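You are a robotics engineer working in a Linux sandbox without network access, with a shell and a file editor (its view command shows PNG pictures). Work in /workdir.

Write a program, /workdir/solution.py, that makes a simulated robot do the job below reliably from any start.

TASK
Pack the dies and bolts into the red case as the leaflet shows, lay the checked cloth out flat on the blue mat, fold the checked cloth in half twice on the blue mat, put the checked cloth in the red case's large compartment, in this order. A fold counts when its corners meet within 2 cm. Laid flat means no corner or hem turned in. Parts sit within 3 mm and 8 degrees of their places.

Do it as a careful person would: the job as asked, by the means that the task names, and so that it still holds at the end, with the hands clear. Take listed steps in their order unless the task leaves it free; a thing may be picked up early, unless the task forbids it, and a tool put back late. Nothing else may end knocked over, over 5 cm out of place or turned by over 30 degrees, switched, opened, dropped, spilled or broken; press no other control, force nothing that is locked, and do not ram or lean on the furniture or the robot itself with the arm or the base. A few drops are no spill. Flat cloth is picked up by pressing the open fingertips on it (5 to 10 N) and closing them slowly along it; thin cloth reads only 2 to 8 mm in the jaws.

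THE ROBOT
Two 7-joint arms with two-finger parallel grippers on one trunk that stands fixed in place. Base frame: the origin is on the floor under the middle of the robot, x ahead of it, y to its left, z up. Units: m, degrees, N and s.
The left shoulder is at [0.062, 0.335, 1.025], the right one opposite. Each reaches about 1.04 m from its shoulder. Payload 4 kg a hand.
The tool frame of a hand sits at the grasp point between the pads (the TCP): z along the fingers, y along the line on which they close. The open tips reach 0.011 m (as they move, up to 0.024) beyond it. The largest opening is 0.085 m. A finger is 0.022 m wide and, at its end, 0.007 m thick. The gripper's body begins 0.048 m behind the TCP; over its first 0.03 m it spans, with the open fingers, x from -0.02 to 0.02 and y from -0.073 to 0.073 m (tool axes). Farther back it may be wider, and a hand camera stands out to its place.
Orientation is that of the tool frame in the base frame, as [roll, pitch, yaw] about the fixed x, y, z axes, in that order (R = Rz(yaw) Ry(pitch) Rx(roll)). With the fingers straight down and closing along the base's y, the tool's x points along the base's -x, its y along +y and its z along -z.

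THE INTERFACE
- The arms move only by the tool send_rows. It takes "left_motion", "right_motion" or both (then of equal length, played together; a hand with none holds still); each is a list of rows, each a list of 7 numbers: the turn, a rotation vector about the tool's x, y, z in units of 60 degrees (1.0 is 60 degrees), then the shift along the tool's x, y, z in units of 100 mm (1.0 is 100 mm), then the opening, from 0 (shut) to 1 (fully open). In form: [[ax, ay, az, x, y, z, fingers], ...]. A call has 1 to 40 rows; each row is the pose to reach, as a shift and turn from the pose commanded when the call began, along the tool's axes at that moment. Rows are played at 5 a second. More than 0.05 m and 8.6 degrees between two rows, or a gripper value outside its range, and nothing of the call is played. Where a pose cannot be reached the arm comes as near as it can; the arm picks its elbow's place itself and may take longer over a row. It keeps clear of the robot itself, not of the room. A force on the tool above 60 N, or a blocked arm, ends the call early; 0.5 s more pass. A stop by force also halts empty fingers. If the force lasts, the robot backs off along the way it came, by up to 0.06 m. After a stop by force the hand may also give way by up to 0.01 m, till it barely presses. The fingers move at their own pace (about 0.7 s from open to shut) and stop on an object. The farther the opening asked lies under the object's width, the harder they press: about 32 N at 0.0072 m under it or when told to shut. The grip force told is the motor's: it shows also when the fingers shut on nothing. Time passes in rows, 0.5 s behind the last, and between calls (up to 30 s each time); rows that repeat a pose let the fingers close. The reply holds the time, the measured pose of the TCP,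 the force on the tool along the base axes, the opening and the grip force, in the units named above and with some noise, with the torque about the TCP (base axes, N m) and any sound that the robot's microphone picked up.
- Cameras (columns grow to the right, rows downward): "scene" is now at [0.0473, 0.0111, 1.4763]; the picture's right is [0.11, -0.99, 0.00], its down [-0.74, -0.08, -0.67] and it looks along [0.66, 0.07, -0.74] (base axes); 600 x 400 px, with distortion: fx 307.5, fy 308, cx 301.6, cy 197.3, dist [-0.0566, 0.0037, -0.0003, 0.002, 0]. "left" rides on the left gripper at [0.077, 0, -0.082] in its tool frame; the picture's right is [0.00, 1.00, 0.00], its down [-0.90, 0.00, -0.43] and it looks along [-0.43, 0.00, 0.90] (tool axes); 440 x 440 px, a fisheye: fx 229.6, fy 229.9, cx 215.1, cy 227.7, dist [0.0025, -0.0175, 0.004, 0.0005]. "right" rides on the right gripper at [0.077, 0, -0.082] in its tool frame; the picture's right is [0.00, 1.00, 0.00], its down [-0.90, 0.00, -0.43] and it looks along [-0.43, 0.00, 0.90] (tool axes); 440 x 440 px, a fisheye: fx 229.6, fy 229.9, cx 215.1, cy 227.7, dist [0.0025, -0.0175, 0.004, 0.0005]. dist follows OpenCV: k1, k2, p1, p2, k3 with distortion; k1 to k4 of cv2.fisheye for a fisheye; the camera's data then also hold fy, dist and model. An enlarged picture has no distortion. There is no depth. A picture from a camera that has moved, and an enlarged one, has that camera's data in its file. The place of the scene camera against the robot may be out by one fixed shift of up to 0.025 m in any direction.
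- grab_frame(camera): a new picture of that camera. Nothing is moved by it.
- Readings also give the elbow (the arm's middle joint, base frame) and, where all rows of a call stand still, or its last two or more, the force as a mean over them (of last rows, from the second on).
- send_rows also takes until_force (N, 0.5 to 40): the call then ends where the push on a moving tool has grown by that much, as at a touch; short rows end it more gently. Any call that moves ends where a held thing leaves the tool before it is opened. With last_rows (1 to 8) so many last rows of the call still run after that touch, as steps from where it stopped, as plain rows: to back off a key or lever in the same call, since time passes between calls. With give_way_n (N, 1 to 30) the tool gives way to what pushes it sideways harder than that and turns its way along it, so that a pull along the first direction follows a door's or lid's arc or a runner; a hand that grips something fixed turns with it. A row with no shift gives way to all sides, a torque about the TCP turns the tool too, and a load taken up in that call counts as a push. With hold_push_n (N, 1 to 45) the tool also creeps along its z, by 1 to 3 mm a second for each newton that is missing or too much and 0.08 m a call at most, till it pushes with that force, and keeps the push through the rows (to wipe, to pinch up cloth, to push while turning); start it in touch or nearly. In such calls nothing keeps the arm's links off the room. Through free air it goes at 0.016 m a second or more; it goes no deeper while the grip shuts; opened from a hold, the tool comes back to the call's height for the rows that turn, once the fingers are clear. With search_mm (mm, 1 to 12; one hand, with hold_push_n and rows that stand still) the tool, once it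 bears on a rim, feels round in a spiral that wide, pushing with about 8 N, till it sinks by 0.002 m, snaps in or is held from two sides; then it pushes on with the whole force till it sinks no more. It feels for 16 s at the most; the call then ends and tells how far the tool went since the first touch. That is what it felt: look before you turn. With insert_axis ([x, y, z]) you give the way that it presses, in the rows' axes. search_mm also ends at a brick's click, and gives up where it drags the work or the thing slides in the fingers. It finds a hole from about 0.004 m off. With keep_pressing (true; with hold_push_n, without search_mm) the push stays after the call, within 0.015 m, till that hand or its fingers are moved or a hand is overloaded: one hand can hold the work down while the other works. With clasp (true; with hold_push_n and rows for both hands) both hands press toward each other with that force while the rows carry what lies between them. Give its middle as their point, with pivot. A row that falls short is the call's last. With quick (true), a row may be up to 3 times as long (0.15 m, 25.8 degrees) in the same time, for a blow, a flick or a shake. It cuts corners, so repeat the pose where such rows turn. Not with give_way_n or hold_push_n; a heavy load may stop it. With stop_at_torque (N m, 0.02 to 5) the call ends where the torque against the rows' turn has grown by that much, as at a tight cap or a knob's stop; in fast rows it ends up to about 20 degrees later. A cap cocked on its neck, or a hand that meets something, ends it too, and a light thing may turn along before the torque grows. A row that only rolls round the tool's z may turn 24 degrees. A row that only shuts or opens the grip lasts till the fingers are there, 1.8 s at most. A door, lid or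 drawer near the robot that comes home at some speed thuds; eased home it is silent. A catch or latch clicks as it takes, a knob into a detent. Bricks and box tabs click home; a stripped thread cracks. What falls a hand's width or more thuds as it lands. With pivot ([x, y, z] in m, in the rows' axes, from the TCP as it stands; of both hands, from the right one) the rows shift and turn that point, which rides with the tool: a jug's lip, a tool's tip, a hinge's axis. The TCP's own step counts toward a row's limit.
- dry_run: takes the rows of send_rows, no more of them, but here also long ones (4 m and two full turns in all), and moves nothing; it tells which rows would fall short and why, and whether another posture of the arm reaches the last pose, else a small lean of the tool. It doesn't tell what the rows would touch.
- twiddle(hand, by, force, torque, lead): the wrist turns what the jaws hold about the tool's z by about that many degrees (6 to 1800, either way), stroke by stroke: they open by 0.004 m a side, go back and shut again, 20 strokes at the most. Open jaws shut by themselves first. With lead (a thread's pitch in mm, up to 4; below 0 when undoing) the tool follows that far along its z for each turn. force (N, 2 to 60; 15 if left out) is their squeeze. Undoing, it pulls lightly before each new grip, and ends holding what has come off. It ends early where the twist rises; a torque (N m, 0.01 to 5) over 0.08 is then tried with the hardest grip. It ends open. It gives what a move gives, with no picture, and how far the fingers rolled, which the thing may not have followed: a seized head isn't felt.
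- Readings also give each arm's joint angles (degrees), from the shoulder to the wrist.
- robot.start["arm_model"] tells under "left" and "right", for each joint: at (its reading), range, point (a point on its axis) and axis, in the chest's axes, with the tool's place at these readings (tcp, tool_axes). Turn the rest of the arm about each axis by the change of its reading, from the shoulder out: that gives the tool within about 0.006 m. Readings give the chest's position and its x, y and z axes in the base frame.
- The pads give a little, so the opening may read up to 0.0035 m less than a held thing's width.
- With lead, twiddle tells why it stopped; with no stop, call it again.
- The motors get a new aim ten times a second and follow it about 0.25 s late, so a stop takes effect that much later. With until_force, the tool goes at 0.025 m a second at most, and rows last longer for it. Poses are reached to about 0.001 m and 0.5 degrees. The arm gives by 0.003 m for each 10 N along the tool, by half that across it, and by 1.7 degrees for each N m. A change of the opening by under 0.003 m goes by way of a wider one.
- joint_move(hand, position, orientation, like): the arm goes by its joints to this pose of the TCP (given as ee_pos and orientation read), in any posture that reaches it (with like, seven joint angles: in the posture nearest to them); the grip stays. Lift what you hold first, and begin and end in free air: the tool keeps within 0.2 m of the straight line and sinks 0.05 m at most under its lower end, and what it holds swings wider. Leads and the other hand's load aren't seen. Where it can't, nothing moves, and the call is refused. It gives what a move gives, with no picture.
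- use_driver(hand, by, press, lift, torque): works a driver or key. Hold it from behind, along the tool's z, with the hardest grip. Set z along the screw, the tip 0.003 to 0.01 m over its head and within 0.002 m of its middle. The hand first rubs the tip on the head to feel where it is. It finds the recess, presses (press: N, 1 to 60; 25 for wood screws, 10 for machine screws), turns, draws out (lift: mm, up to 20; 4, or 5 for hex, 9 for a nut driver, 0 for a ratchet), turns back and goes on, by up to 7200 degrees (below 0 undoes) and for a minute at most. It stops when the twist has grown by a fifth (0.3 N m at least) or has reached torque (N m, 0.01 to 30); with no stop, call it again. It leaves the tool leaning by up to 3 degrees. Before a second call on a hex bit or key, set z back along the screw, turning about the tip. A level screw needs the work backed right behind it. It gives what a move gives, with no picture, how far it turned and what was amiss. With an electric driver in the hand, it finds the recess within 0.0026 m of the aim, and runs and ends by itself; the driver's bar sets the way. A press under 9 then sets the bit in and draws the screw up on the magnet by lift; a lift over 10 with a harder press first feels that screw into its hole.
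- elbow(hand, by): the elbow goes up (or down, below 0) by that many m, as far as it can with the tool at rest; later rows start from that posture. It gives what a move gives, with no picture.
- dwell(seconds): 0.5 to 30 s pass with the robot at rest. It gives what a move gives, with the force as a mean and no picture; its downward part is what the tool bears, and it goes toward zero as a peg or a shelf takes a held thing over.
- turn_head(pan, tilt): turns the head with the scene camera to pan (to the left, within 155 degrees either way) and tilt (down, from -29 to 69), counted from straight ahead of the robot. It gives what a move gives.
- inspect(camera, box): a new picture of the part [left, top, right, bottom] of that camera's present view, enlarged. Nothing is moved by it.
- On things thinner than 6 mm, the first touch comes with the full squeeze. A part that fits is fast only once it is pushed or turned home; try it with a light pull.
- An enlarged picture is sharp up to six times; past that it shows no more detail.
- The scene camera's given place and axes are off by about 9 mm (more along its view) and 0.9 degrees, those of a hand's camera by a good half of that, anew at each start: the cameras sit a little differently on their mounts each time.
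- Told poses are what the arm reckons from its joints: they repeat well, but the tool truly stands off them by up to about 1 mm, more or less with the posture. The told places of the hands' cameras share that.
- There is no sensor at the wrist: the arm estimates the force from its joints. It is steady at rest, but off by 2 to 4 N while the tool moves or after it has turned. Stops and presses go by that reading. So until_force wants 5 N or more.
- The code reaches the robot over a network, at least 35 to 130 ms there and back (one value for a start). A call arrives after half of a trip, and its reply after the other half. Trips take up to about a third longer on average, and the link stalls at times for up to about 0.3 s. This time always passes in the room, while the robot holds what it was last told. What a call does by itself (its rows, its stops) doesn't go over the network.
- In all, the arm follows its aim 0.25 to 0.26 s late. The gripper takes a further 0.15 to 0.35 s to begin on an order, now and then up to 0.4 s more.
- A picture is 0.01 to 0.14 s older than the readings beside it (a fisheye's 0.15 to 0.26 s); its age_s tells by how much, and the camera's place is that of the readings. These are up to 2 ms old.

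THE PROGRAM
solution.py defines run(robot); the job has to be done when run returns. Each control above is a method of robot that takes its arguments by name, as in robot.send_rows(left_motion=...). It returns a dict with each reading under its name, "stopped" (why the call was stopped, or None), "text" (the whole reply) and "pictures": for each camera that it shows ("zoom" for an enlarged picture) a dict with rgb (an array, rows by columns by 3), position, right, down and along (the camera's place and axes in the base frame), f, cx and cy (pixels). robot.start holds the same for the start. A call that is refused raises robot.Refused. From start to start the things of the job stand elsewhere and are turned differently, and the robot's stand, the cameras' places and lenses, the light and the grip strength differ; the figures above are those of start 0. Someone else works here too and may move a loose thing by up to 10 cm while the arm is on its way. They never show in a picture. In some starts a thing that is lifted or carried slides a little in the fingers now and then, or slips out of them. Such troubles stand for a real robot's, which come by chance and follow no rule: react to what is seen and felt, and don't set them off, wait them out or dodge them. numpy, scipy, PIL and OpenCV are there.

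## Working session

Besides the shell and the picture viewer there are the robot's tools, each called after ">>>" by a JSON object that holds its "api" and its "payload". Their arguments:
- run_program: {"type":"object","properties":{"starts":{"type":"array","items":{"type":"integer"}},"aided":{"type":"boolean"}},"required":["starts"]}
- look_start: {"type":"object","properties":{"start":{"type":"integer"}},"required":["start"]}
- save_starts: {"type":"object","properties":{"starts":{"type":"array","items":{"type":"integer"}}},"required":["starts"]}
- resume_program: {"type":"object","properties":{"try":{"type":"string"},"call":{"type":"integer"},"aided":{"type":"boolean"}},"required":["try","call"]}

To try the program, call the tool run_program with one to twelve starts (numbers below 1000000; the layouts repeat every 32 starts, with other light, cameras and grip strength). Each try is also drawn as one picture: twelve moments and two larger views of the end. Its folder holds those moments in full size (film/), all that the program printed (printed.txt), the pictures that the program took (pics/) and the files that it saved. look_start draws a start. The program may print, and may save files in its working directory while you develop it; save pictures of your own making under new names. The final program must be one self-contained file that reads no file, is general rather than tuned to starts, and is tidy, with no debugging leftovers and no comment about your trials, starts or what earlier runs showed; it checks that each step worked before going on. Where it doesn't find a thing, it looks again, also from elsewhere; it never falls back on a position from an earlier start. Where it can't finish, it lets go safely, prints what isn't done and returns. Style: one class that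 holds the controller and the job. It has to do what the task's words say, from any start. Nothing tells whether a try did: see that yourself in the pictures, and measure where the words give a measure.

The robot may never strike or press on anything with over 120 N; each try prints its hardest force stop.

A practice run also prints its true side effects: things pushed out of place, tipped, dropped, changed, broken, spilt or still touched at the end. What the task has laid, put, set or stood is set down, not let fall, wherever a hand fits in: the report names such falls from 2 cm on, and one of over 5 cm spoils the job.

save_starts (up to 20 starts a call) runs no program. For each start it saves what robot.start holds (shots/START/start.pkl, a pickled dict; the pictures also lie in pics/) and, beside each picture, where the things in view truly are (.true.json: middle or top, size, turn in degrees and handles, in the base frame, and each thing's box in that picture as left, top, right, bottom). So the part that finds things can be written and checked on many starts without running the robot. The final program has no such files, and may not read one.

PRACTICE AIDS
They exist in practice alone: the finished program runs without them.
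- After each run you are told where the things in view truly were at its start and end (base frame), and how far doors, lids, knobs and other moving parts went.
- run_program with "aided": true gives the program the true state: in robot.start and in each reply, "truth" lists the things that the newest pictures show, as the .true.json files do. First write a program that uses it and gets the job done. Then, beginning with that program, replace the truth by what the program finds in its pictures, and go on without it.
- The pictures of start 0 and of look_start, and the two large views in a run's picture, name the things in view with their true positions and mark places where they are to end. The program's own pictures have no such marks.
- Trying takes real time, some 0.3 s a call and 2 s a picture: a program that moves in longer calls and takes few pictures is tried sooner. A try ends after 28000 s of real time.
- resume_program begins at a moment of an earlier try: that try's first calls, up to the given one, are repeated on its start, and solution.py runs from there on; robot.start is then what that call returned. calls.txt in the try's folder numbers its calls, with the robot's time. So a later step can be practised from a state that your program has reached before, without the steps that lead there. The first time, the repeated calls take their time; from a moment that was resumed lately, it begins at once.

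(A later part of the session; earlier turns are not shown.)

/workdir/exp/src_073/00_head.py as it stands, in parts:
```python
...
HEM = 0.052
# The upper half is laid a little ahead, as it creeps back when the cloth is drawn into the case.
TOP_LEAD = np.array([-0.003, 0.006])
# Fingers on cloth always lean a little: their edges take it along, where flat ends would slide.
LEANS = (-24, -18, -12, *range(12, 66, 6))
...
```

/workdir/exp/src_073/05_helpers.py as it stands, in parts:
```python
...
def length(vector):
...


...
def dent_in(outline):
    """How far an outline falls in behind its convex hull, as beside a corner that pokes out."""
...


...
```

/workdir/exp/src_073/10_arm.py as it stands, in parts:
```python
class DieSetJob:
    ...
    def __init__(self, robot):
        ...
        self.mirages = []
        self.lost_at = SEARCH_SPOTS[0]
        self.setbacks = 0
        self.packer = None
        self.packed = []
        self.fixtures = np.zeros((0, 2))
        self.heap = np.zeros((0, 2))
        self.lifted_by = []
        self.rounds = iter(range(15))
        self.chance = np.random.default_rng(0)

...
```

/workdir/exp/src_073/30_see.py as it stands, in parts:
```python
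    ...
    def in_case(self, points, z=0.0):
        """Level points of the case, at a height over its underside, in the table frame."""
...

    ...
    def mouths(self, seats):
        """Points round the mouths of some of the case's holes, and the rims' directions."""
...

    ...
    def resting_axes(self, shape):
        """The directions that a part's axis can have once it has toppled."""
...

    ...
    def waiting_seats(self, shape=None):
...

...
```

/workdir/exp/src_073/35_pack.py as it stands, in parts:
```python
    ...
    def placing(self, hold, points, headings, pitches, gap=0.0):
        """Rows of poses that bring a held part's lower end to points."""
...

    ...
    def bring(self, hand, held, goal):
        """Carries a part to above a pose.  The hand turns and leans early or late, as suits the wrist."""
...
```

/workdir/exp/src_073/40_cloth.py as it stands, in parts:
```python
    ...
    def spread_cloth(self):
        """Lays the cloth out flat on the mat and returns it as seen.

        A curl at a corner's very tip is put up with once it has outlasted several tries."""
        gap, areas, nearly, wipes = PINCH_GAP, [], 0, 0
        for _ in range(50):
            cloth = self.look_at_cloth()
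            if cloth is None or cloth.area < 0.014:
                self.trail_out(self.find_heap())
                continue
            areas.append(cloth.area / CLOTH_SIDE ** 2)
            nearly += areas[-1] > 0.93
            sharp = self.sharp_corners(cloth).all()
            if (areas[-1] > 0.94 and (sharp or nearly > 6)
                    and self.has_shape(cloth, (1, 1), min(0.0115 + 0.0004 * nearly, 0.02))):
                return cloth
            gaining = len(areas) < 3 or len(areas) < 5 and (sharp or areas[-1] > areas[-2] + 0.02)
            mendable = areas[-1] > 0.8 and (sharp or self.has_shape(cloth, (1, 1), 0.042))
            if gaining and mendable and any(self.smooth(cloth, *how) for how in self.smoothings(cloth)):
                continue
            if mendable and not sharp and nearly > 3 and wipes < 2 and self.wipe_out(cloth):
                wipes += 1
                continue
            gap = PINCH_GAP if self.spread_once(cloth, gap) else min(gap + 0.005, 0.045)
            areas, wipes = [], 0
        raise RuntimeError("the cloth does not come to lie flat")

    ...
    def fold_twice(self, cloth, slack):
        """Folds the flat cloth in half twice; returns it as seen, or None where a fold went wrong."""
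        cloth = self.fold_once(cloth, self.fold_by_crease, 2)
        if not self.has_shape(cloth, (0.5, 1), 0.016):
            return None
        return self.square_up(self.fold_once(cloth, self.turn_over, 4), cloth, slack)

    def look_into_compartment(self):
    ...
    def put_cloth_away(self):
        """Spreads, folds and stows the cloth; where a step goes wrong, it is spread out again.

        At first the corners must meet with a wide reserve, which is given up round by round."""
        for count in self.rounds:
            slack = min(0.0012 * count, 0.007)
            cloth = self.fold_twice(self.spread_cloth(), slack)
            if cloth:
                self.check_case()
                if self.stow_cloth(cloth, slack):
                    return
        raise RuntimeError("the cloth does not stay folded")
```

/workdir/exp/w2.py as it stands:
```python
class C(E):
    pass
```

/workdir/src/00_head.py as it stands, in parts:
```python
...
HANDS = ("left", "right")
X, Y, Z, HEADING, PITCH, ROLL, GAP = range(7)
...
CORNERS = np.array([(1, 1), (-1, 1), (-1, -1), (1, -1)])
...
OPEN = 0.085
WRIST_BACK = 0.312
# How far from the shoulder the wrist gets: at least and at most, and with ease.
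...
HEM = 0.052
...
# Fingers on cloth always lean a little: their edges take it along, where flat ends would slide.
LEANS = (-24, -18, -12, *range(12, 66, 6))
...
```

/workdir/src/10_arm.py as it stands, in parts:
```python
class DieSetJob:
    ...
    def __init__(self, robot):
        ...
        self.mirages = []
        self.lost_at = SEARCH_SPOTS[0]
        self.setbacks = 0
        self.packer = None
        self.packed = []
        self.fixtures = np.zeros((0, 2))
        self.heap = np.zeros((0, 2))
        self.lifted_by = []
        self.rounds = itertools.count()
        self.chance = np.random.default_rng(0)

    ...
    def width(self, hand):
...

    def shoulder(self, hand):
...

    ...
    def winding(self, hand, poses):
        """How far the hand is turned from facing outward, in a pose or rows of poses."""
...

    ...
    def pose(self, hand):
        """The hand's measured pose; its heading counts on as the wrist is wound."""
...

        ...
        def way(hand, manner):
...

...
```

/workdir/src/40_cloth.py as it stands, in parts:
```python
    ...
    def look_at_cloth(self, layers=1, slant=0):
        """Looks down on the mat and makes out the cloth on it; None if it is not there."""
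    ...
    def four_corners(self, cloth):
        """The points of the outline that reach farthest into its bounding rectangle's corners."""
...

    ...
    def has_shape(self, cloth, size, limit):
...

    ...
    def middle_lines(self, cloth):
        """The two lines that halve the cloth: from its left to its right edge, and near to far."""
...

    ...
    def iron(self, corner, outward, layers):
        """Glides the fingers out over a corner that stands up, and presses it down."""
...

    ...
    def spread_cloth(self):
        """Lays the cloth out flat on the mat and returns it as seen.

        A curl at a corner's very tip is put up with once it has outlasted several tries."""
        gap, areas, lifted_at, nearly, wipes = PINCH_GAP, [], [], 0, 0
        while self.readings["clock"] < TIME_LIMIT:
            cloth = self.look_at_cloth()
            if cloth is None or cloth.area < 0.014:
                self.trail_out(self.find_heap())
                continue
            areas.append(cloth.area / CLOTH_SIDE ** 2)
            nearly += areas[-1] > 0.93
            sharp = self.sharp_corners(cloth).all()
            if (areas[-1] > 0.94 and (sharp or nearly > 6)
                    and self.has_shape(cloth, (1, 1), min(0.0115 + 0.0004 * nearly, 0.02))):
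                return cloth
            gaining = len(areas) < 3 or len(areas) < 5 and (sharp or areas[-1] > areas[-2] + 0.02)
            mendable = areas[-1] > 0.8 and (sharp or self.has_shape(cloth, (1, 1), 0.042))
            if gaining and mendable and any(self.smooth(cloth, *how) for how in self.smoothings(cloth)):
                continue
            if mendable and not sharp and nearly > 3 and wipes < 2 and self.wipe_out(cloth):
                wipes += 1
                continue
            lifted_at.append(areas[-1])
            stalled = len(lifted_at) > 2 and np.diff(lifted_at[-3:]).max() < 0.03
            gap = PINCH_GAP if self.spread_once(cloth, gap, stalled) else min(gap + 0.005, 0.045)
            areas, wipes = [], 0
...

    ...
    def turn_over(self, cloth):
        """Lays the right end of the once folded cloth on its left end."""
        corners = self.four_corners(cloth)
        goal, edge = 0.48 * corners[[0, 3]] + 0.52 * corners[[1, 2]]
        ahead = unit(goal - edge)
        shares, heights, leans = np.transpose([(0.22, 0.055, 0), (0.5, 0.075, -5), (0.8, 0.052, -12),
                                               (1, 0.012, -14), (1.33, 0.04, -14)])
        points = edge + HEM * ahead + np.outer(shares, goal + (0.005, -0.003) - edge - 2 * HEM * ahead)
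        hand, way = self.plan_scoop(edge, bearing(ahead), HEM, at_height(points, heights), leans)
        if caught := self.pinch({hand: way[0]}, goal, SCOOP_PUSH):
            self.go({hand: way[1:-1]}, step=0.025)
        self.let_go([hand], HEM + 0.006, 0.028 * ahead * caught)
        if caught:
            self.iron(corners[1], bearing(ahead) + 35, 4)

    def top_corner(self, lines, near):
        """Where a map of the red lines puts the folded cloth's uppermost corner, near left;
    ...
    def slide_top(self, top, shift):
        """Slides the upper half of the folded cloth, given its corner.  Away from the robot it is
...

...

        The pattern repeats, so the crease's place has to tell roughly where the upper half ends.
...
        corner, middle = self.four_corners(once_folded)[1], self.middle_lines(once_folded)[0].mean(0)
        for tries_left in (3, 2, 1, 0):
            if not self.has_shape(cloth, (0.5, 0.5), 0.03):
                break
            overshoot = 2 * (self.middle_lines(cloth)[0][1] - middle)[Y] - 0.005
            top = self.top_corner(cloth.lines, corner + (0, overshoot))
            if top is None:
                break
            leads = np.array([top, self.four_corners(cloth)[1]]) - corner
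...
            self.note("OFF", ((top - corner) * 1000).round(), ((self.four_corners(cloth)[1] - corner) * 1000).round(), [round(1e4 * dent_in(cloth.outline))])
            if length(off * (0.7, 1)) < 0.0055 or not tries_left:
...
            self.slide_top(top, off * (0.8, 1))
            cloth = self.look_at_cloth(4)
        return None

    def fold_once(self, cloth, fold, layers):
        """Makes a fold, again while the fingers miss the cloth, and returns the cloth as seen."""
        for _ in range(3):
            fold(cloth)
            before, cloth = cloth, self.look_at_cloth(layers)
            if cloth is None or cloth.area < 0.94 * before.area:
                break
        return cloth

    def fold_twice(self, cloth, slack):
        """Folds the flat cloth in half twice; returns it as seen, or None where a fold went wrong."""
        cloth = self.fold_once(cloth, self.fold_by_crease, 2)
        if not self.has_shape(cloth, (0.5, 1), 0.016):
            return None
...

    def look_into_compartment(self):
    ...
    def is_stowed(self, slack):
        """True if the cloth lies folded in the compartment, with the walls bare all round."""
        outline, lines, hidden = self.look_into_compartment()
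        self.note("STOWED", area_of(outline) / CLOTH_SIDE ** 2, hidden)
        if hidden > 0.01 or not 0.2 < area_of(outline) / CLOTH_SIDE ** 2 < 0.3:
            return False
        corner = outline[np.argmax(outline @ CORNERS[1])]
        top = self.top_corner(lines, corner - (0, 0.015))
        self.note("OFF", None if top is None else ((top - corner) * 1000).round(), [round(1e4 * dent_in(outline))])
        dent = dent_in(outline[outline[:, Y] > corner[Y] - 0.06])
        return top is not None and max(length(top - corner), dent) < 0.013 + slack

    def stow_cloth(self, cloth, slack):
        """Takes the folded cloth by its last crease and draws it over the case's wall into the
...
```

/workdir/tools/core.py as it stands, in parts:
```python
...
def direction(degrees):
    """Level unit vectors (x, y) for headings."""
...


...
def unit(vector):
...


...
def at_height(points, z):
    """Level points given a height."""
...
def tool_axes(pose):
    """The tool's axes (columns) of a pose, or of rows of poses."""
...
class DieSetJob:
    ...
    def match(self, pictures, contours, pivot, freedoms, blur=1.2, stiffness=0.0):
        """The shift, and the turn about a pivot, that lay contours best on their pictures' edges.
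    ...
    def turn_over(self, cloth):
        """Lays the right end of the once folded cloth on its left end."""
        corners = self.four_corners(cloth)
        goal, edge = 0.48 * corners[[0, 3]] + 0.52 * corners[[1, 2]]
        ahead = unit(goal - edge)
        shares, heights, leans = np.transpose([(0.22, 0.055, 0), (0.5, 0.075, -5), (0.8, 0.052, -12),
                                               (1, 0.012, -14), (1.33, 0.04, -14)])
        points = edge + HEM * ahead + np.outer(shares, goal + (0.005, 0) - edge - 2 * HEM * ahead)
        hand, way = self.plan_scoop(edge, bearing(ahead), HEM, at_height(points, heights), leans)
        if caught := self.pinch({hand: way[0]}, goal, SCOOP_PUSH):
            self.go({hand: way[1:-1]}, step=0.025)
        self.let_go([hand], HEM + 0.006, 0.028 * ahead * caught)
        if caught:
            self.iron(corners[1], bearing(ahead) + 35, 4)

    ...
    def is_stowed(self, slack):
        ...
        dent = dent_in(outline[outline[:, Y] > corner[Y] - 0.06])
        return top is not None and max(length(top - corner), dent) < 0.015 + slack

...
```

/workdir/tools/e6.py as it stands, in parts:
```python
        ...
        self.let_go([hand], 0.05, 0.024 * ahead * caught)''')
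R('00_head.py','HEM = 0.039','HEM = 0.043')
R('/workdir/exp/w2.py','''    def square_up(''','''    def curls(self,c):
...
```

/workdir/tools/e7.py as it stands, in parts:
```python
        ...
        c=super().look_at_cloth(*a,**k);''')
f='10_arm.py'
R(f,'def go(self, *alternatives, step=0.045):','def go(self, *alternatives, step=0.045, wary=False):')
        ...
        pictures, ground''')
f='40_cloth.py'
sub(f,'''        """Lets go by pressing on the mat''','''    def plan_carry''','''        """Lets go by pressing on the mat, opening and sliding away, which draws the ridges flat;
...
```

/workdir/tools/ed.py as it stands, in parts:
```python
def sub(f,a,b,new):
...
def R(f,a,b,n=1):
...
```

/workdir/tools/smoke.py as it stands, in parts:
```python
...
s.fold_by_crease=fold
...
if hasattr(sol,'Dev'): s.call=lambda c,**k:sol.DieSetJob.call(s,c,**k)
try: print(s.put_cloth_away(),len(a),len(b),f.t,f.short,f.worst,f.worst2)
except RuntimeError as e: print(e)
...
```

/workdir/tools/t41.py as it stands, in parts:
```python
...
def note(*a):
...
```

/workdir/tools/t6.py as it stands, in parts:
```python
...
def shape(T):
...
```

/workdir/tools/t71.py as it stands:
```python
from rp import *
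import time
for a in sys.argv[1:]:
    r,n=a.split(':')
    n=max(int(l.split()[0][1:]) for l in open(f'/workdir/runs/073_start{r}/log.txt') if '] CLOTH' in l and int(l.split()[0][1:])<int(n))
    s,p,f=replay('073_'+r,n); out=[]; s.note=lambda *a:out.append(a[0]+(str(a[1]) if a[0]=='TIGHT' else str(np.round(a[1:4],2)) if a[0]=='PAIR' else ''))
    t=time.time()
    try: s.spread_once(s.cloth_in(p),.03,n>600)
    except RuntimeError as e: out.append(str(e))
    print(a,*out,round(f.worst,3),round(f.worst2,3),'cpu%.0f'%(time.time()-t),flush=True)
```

View /workdir/view/a.png

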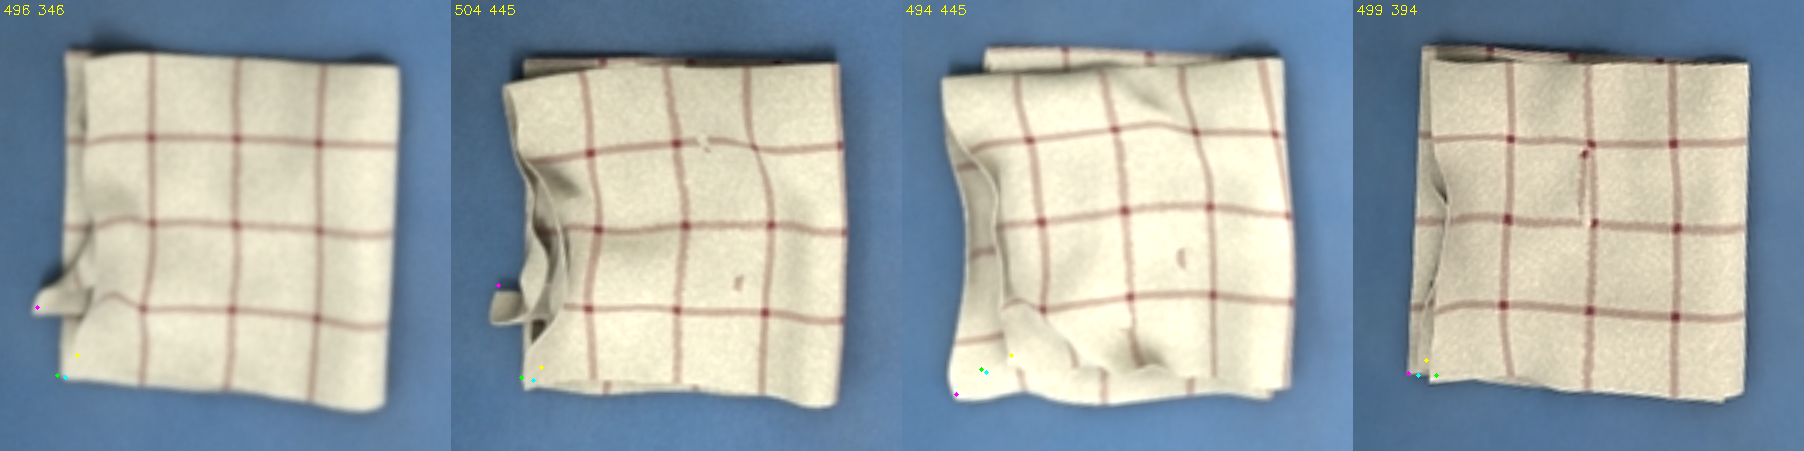

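```bash
cd /workdir/tools && python3 - <<'E'
from ed import *
f='40_cloth.py'
R('00_head.py',"# The upper half is laid a little ahead, as it creeps back when the cloth is drawn into the case.\nTOP_LEAD = np.array([-0.003, 0.006])\n","# How far the upper half creeps toward the crease as the folded cloth is drawn into the case.\nCREEP = 0.01\n")
R('00_head.py',"OPEN = 0.085\n","# Past this time on the robot's clock the cloth is not spread out again.\nTIME_LIMIT = 3000\nOPEN = 0.085\n")
R('10_arm.py',"iter(range(15))","itertools.count()")
sub(f,"    def square_up(","    def fold_once(",'''    def square_up(self, cloth, once_folded, ahead, slack):
        """Slides the upper half until its corners lie on the lower half's, or so far ahead of
        them; returns the cloth as seen, or None where they do not come to meet.

        The pattern repeats, so the crease's place has to tell roughly where the upper half ends.
        A hidden corner that has gone astray shows by a dent in the outline."""
        corner, middle = self.four_corners(once_folded)[1], self.middle_lines(once_folded)[0].mean(0)
        for tries_left in (3, 2, 1, 0):
            if not self.has_shape(cloth, (0.5, 0.5), 0.03):
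                break
            overshoot = 2 * (self.middle_lines(cloth)[0][1] - middle)[Y] - 0.005
            top = self.top_corner(cloth.lines, corner + (0, overshoot))
            if top is None:
                break
            leads = np.array([top, self.four_corners(cloth)[1]]) - corner
            off = (-0.003, 0.001 + ahead) - (leads.mean(0) if leads[1, Y] > 0.006 else leads[0])
            self.note("OFF", ((top - corner) * 1000).round(), ((self.four_corners(cloth)[1] - corner) * 1000).round(), [round(1e4 * dent_in(cloth.outline))])
            if length(off * (0.7, 1)) < 0.0055 or not tries_left:
                meeting = length(leads).max() < 0.012 + slack + 1.3 * ahead
                even = dent_in(cloth.outline) < 0.007 + (slack + ahead) / 4
                return cloth if meeting and even and self.has_shape(cloth, (0.5, 0.5), 0.017) else None
            self.slide_top(top, off * (0.8, 1))
            cloth = self.look_at_cloth(4)
        return None

''')
R(f,'''        return self.square_up(self.fold_once(cloth, self.turn_over, 4), cloth, slack)
''','''        self.iron(self.four_corners(cloth)[1], 115, 2)
        once_folded = self.look_at_cloth(2) or cloth
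        cloth = self.square_up(self.fold_once(once_folded, self.turn_over, 4), once_folded, 0, slack)
        return self.square_up(cloth, once_folded, CREEP, slack)
''')
R(f,"goal + (0.005, 0) - edge","goal + (0.005, -0.003) - edge")
R(f,"dent) < 0.015 + slack","dent) < 0.013 + slack")
R(f,"        for _ in range(50):\n","        while self.readings[\"clock\"] < TIME_LIMIT:\n")
R(f,'raise RuntimeError("the cloth does not come to lie flat")','raise RuntimeError("time has run out")')
R(f,'''        raise RuntimeError("the cloth does not stay folded")\n''','')
E
cat > final.py <<'E'
import glob,re
s=''.join(open(f).read() for f in sorted(glob.glob('/workdir/src/*.py')))
s=''.join(l for l in s.splitlines(True) if 'self.note(' not in l)
open('/workdir/solution.py','w').write(s)
import ast,collections
t=ast.parse(s); words=collections.Counter(re.findall(r'\w+',s))
for n in ast.walk(t):
    if isinstance(n,ast.FunctionDef):
        if words[n.name]<2: print('unused def',n.name)
        st={x.id for x in ast.walk(n) if isinstance(x,ast.Name) and isinstance(x.ctx,ast.Store)}|{a.arg for a in n.args.args}
        ld={x.id for x in ast.walk(n) if isinstance(x,ast.Name) and isinstance(x.ctx,ast.Load)}
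        if st-ld-{'_','self'}: print('unused in',n.name,st-ld-{'_','self'})
for n in t.body:
    for x in ast.walk(n):
        if isinstance(n,ast.Assign) and isinstance(x,ast.Name) and words[x.id]<2: print('unused',x.id)
        if isinstance(x,ast.alias) and words[x.asname or x.name]<2: print('unused',x.name)
for i,l in enumerate(s.splitlines()):
    if len(l)>110: print(i+1,l)
E
cat build.py; python3 final.py; cd ..; cat src/05_helpers.py src/07_shapes.py | head -0; grep -nE '^\s*#|"""' src/05_helpers.py src/07_shapes.py src/20_vision.py src/30_see.py | cut -d: -f3- | sed 's/^ *//' | cut -c1-120
```

```text
import sys,glob
src=''.join(open(f).read() for f in sorted(glob.glob('/workdir/src/*.py')))
open('/workdir/tools/core.py','w').write(src)
for f in sys.argv[1:]: src+='\n'+open(f).read()
open('/workdir/solution.py','w').write(src)
unused def __init__
unused in spread_once {'cost'}
290         weight = 1 if height in (0, shape.height) else np.clip(2.5 * abs(axis @ unit(eye - base)) - 0.3, 0.1, 1)
967         shift, turn, support = self.match(pictures, [self.mouths(seats)] * len(pictures), pivot, freedoms, blur)
1191         costs = 0.5 * np.abs(poses[:, PITCH] - 24) + 0.1 * np.abs(self.winding(hand, poses)) + 80 * cramped ** 2
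1202         for first, last in itertools.product(*({1, -1} if abs(a[Z]) < 0.95 else {0} for a in (seen.axis, axis))):
1214             ends = self.placing(holds, base, tables[1][0], tables[1][1] + tilting, 2 * seen.shape.radius + 0.005)
1224             options.append((costs[0].flat[grip] + costs[1].flat[end] + 3000 * overreach, grips[grip], ends[end]))
1229         wished = 0.09 * unit(sum(self.shoulder(hand)[:2] * length(self.shoulder(hand)) ** 4 for hand in HANDS))
1244             lying = unit(at_height(direction([150, 210, 90, 270, 30, 330]), self.resting_axes(seen.shape)[1][Z]))
1316         ends = way[:, None, :3] + (tool_axes(way) @ np.transpose([held.base, held.base + held.axis * 0.02])).mT
1345         self.move({hand: [pose] * 2}, hold_push_n=6, search_mm=3, insert_axis=(-UP @ tool_axes(pose)).tolist())
1374             self.bring(hand, held, self.placing(held.base, self.in_case(seat.place, 0.03) + back, *end[HEADING:ROLL])[0])
1490         for spot in (known.mean(0) if len(known) else self.lost_at, *SEARCH_SPOTS, self.in_case(COMPARTMENT)[:2]):
1696         hover = {hand: changed(pose, at_height(run_in, 0)) for (hand, pose), run_in in zip(hover.items(), run_ins)}
1706         poses = {hand: changed(self.pose(hand), 0.4 * gap * unit(sweep), gap=min(self.width(hand) + gap, OPEN))
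2023         uppermost = [np.argmax(self.four_corners(cloth) @ turned(right - left, 45)) for left, right in creases]
2042         for first, last, ease, side, hand in sorted(options, key=lambda o: 6 * abs(o[0]) + abs(o[1]) - 40 * o[2]):
2045                              touching(points, heading, np.linspace(first, last, len(points)), side * ease * leans, 0)])
2200                 self.move({hand: [changed(pose, inward, z=max(pose[Z], 0.12))] for hand, pose in holding.items()}, 0.025)
"""Level unit vectors (x, y) for headings."""
"""Headings of level vectors."""
"""Angles brought within half a period of zero."""
"""Level points turned about the origin."""
"""Level points given a height."""
"""Every combination of the given values, one to a row."""
"""The tool's axes (columns) of a pose, or of rows of poses."""
"""Rows of poses from TCP places and the tool's rotations."""
"""A copy of a pose (or rows of poses): shifted, at another height or with another gap."""
"""How far the fingertips stand beyond the TCP: they swing on links as they open."""
"""Image values at fractional pixels (column, row); NaN outside the image."""
"""The largest connected part of a mask."""
"""The level points round the one patch in a map, anticlockwise."""
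"""How far an outline falls in behind its convex hull, as beside a corner that pokes out."""
"""Level points that cover a rectangle: x grows along the rows' index, y along the columns'."""
"""The values of a map of the mat at level points; zero off the mat."""
"""Rows of poses with the fingertips' middle over the points, their lowest edge at that height."""
"""The point under the fingertips' middle, at the height of their lowest edge."""
"""The level point under the middle of a sighted part."""
"""Points on a turned shape's edges that show from a camera's place, and the edges' directions."""
# Seen from the side, a rim between the two ends hardly shows.
"""For each pixel how clearly an edge runs through it, as a vector at twice the edge's angle."""
"""Points every 2 mm along some lines, each given by its corners, and the lines' directions."""
"""Rows (shift, rotation vector) from some shifts, and some turns in degrees."""
# ------------------------------------------------------------------ cameras
"""A picture just taken, ready for use.  A hand's camera is placed by the hand's own pose."""
"""Where the camera of a picture truly stood, and its axes (right, down, along)."""
"""The pixels (column, row) at which points show in a picture."""
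"""Which points show in a hand's picture, clear of the fingers."""
"""An enlarged picture, from a hand's camera, of the space around the given points."""
"""A pose from which the camera sees a disc on the table past the open fingers.
direction, and to the wished slant of the line of sight from the vertical."""
"""How well the picture's edges bear out a contour, or each of a stack of contours."""
"""The shift, and the turn about a pivot, that lay contours best on their pictures' edges.
Each freedom is a twist that may be taken up to once either way.  Also returns the support."""
# ------------------------------------------------------------------ the workplace
"""Sets the table frame roughly from the blue patch in the pictures, if it is there.
The tint makes up for a colour cast."""
"""Sets a camera's white balance by the mat, if enough of that shows in its picture."""
"""Finds where the table top's colour ends to either side: a wall may stand there."""
"""Finds where the table top ends between the mat and the robot."""
"""Points on the mat's edges, the edges' directions, and the pixels where they show."""
"""The column at which the fingertips' middle shows in a picture just taken."""
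"""Fits the table frame and the camera's seat to the mat's edges in the pictures, and to
the open fingers in the last of them."""
"""The pose moved so far from the walls that the hand can turn right round."""
"""A pose on the hand's own side in which the arm is out of the other one's way."""
"""Finds the mat and the walls, brings the arms into working posture, and calibrates."""
"""Takes one hand to a pose, while the other one makes room."""
# ------------------------------------------------------------------ seeing the case and the parts
"""Two pictures of a stretch of the table, from above and at a slant, by the nearer hand."""
"""Level points of the case, at a height over its underside, in the table frame."""
"""Points along the upper edges of the case's walls, and the walls' directions."""
"""Points round the mouths of some of the case's holes, and the rims' directions."""
"""Shifts the case's known place till the mouths of some holes fit; returns their support."""
"""The rough place and heading of the case, from the red in some pictures; None if unseen."""
"""Finds the case in the head's view, then exactly with a hand's camera."""
"""The height of what a part would rest on at level points."""
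"""Which points look like steel in every picture that shows them, and in two at the least."""
"""A sighting moved, within some freedoms, to where it fits the pictures best."""
"""Where the lower end is of a part that rests, with its axis so, over level points."""
"""The likeliest places, among level points, for a part that rests with its axis so."""
"""The directions that a part's axis can have once it has toppled."""
"""Tells a standing spigot die from a bush, by the light spot in its middle."""
"""Whether the pictures show a part right down in its place.  An empty pocket shows red."""
"""Finds the case anew, and which parts sit in it."""
"""How far a sighting is to be trusted.  A small shape fits by chance more easily, and so
does a toppled one among the edges of the case, or any among other things of steel."""
"""Adds missing parts of some kinds (shape, axis), as seen on a stretch of ground, to the
loose ones: the best sightings that do not rule each other out."""
"""Looks over the table round some spots for the parts, and for what else lies in the way.
A wanted shape that is not seen standing is also looked for toppled."""
"""Finds the parts, the heap of cloth, and whatever else of steel stands among them."""
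"""A loose part of this shape, the nearest to the case; looked for where it is not known."""
```

```bash
cd /workdir/tools && python3 - <<'E'
from ed import *
R('07_shapes.py',"        weight = 1 if height in (0, shape.height) else np.clip(2.5 * abs(axis @ unit(eye - base)) - 0.3, 0.1, 1)","        end_on = abs(axis @ unit(eye - base))\n        weight = 1 if height in (0, shape.height) else np.clip(2.5 * end_on - 0.3, 0.1, 1)")
R('30_see.py',"        shift, turn, support = self.match(pictures, [self.mouths(seats)] * len(pictures), pivot, freedoms, blur)","        contours = [self.mouths(seats)] * len(pictures)\n        shift, turn, support = self.match(pictures, contours, pivot, freedoms, blur)")
f='35_pack.py'
R(f,"0.1 * np.abs(self.winding(hand, poses)) + 80 * cramped ** 2\n        costs += self","0.1 * np.abs(self.winding(hand, poses))\n        costs += 80 * cramped ** 2 + self")
R(f,"        for first, last in itertools.product(*({1, -1} if abs(a[Z]) < 0.95 else {0} for a in (seen.axis, axis))):","        sides = [(1, -1) if abs(along[Z]) < 0.95 else (0,) for along in (seen.axis, axis)]\n        for first, last in itertools.product(*sides):")
R(f,"tables[1][1] + tilting, 2 * seen","tables[1][1] + tilting,\n                                2 * seen")
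R(f,"            options.append((costs[0].flat[grip] + costs[1].flat[end] + 3000 * overreach, grips[grip], ends[end]))","            cost = costs[0].flat[grip] + costs[1].flat[end] + 3000 * overreach\n            options.append((cost, grips[grip], ends[end]))")
R(f,"        wished = 0.09 * unit(sum(self.shoulder(hand)[:2] * length(self.shoulder(hand)) ** 4 for hand in HANDS))","        wished = 0.09 * unit(sum(point[:2] * length(point) ** 4 for point in map(self.shoulder, HANDS)))")
R(f,"            lying = unit(at_height(direction([150, 210, 90, 270, 30, 330]), self.resting_axes(seen.shape)[1][Z]))","            slope = self.resting_axes(seen.shape)[1][Z]\n            lying = unit(at_height(direction([150, 210, 90, 270, 30, 330]), slope))")
R(f,"        ends = way[:, None, :3] + (tool_axes(way) @ np.transpose([held.base, held.base + held.axis * 0.02])).mT","        ends = np.array([held.base, held.base + held.axis * 0.02])\n        ends = way[:, None, :3] + ends @ tool_axes(way).transpose(0, 2, 1)")
R(f,"search_mm=3, insert_axis","search_mm=3,\n                  insert_axis")
R(f,"            self.bring(hand, held, self.placing(held.base, self.in_case(seat.place, 0.03) + back, *end[HEADING:ROLL])[0])","            behind = self.in_case(seat.place, 0.03) + back\n            self.bring(hand, held, self.placing(held.base, behind, *end[HEADING:ROLL])[0])")
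f='40_cloth.py'
R(f,"        for spot in (known.mean(0) if len(known) else self.lost_at, *SEARCH","        likeliest = known.mean(0) if len(known) else self.lost_at\n        for spot in (likeliest, *SEARCH")
R(f,"at_height(run_in, 0)) for (hand, pose), run_in in zip(hover","at_height(run_in, 0))\n                 for (hand, pose), run_in in zip(hover")
R(f,"unit(sweep), gap=min(self.width(hand) + gap, OPEN))\n                 for hand in hands}","unit(sweep),\n                               gap=min(self.width(hand) + gap, OPEN)) for hand in hands}")
R(f,"        uppermost = [np.argmax(self.four_corners(cloth) @","        corners = self.four_corners(cloth)\n        uppermost = [np.argmax(corners @")
R(f,"        for first, last, ease, side, hand in sorted(options, key=lambda o: 6 * abs(o[0]) + abs(o[1]) - 40 * o[2]):\n            heading = [inward - 90 * side]","        options = sorted(options, key=lambda option: 6 * abs(option[0]) + abs(option[1]) - 40 * option[2])\n        for first, last, ease, side, hand in options:\n            heading, pitches = [inward - 90 * side], np.linspace(first, last, len(points))")
R(f,"heading, np.linspace(first, last, len(points)), side","heading, pitches, side")
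R(f,"        odds, cost, poses, across, middles = max(plans, key=lambda plan: plan[0] - plan[1] / 600)\n        self.note(\"PAIR\", odds, cost,","        poses, across, middles = max(plans, key=lambda plan: plan[0] - plan[1] / 600)[2:]\n        self.note(\"PAIR\", *max(plans, key=lambda plan: plan[0] - plan[1] / 600)[:2],")
import glob
f=[g.split('/')[-1] for g in glob.glob('../src/*.py') if 'def retreat' in open(g).read()][0]
R(f,"z=max(pose[Z], 0.12))] for hand, pose in holding","z=max(pose[Z], 0.12))]\n                           for hand, pose in holding")
R(f,"except (RuntimeError, self.robot.Refused) as error","except (RuntimeError, ValueError, IndexError, self.robot.Refused) as error")
R(f,'''        print("The parts are packed, and the cloth lies folded in the case.")''','''        if unseated := [seat.shape.name for seat in self.waiting_seats()]:
            print(f"The cloth lies folded in the case.  No longer seen in place: {', '.join(unseated)}.")
        else:
            print("The parts are packed, and the cloth lies folded in the case.")''')
R('40_cloth.py','''                if self.stow_cloth(cloth, slack):
                    return
''','''                if self.stow_cloth(cloth, slack):
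                    return
            print(f"The corners do not meet {'in the case' if cloth else 'on the mat'}; folding anew.")
''')
E
grep -n -A22 "def check_case" ../src/30_see.py; cd ..; python3 tools/build.py exp/dev.py exp/w1.py exp/w2.py; cd tools; sed -i 's/^s.check_case=lambda:0; s.rounds=iter(range(1))/s.check_case=lambda:0; s.rounds=iter([9]); s.top_corner=lambda l,n:n/' smoke.py; (timeout 60 python3 -u smoke.py 2>&1 | tail -4 | cut -c1-900) & (timeout 60 python3 t71.py 518:604;  timeout 60 python3 t36.py 7 2>&1 | tail -3| cut -c1-300); wait; python3 final.py
```

```text
147:    def check_case(self):
148-        """Finds the case anew, and which parts sit in it."""
149-        pictures = self.find_case()
150-        self.packed = [seat for seat in SEATS if self.is_seated(seat, pictures)]
151-        self.case[Z] = 0
152-
153-    def merit(self, seen):
154-        """How far a sighting is to be trusted.  A small shape fits by chance more easily, and so
155-        does a toppled one among the edges of the case, or any among other things of steel."""
156-        let_down = sum(other.shape == seen.shape and length(other.base - seen.base) < 0.015
157-                       for other in self.mirages)
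158-        doubtful = (seen.axis[Z] < 0.9 and self.floor_at(seen.base[:2]) > MAT_TOP
159-                    or (length(self.fixtures - spot_of(seen)) < 0.04).sum() > 60)
160-        return seen.support + 12 * (seen.shape.radius - BOLT.radius) - 0.1 * (let_down + doubtful)
161-
162-    def add_parts(self, pictures, ground, kinds, least=0.33):
163-        """Adds missing parts of some kinds (shape, axis), as seen on a stretch of ground, to the
164-        loose ones: the best sightings that do not rule each other out."""
165-        def missing(shape):
166-            return sum(seen.shape == shape for seen in self.loose) < len(self.waiting_seats(shape))
167-
168-        found = [seen for shape, axis in kinds if missing(shape)
169-                 for seen in self.sightings_of(pictures, ground, shape, axis)]
518:604 PAIR[  0.97 294.16  90.  ] CARRY SPAN CARRY UNDO 0.045 0.006 cpu4
[(349, '0.0422'), (359, '0.0666'), (365, '0.0682'), (373, '0.034'), (385, '0.0184'), (390, '0.0181'), (403, '0')]
The corners do not meet on the mat; folding anew.
None 1 1 195.16109550784458 0 0.04167207564019415 0.005874275869240275
CLOTH PAIR PINCH CARRY SPAN CARRY UNDO CLOTH SHAPE_(1,_1)_24.6_42.0 SMOOTH CLOTH SHAPE_(1,_1)_6.4_12.3 CLOTH FOLD TIGHT PINCH CARRY CARRY CLOTH SHAPE_(0.5,_1)_5.9_16.0 IRON CLOTH TURN SCOOP PINCH IRON CLOTH TURN SCOOP PINCH IRON CLOTH TURN SCOOP PINCH IRON CLOTH SHAPE_(0.5,_0.5)_7.6_30.0 OFF_[___0._-149. CLOTH SHAPE_(0.5,_0.5)_7.6_30.0 OFF_[___0._-149. CLOTH SHAPE_(0.5,_0.5)_7.6_30.0 OFF_[___0._-149. CLOTH SHAPE_(0.5,_0.5)_7.6_30.0 OFF_[___0._-149.
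7 8 moves 11 packed 8 338s cpu17 room19 arms56 sw9 short0 flip0 TIGHT[0.001, 1.0]
unused def __init__
```

```bash
cd /workdir; python3 tools/build.py exp/dev.py exp/w1.py exp/w2.py; cd tools; sed 's/^try: print(s.put_cloth_away()/del s.top_corner; o=s.cloth_in(b[0],2); cur[0]=b[-1:]; print(bool(s.square_up(s.look_at_cloth(4),o,.01,0)),s.square_up(None,o,.01,0))\ntry: print(s.stow_cloth(s.look_at_cloth(4),0)/' smoke.py > smoke2.py; timeout 60 python3 -u smoke2.py 2>&1 | tail -4 | cut -c1-500; python3 final.py; cd ..; cp -r src exp/src_074; cp solution.py exp/final_074.py; grep -c "note\|open(" solution.py; grep -n "note\|open(" solution.py; tail -75 solution.py | head -30
```

```text
[(349, '0.0422'), (359, '0.0666'), (365, '0.0682'), (373, '0.034'), (385, '0.0184'), (390, '0.0181'), (403, '0')]
True None
False 3 3 43.471771707121555 0 0.049174014273968475 0.21698261440563735
CLOTH SHAPE_(0.5,_0.5)_7.6_30.0 TOP OFF_[-16.__-2. CLOTH SHAPE_(0.5,_0.5)_7.6_30.0 TOP OFF_[-16.__-2. CLOTH SHAPE_(0.5,_0.5)_7.6_30.0 TOP OFF_[-16.__-2. CLOTH SHAPE_(0.5,_0.5)_7.6_30.0 TOP OFF_[-16.__-2. SHAPE_(0.5,_0.5)_7.6_17.0 CLOTH STOW SCOOP PINCH CLOTH STOWED TOP OFF_[-12._-21. RESULT
unused def __init__
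0
                                               (-0.024, 0.03, -24), (-0.039, 0.012, -20)])
        points = self.in_case(COMPARTMENT + np.outer(asides, (0, 1)), heights)
        for _ in range(4):
            hems, crease = self.middle_lines(cloth)[0]
            hand, way = self.plan_scoop(crease, bearing(hems - crease), STOW_GAP, points, leans)
            if self.pinch({hand: way[0]}, hems, SCOOP_PUSH):
                way[:, HEADING] += wrap(self.case[3] - way[0, HEADING], 90)
                self.lost_at = points[2, :2]
                self.go({hand: way[1:]}, step=0.025)
                self.let_go([hand], 0.016, 0.01 * direction(self.case[3] - 90))
                return self.is_stowed(slack)
            self.let_go([hand])
            cloth = self.look_at_cloth(4)
            if not self.has_shape(cloth, (0.5, 0.5), 0.018):
                break
        return False

    def put_cloth_away(self):
        """Spreads, folds and stows the cloth; where a step goes wrong, it is spread out again.

        At first the corners must meet with a wide reserve, which is given up round by round."""
        for count in self.rounds:
            slack = min(0.001 * count, 0.005)
            cloth = self.fold_twice(self.spread_cloth(), slack)
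            if cloth:
                self.check_case()
                if self.stow_cloth(cloth, slack):
                    return
            print(f"The corners do not meet {'in the case' if cloth else 'on the mat'}; folding anew.")
```

```bash
cd /workdir; cmp solution.py exp/final_074.py && python3 -c "import solution; print(solution.TIME_LIMIT)"; ls runs | tail -2
```

```text
3000
073_start539
073_start543
```

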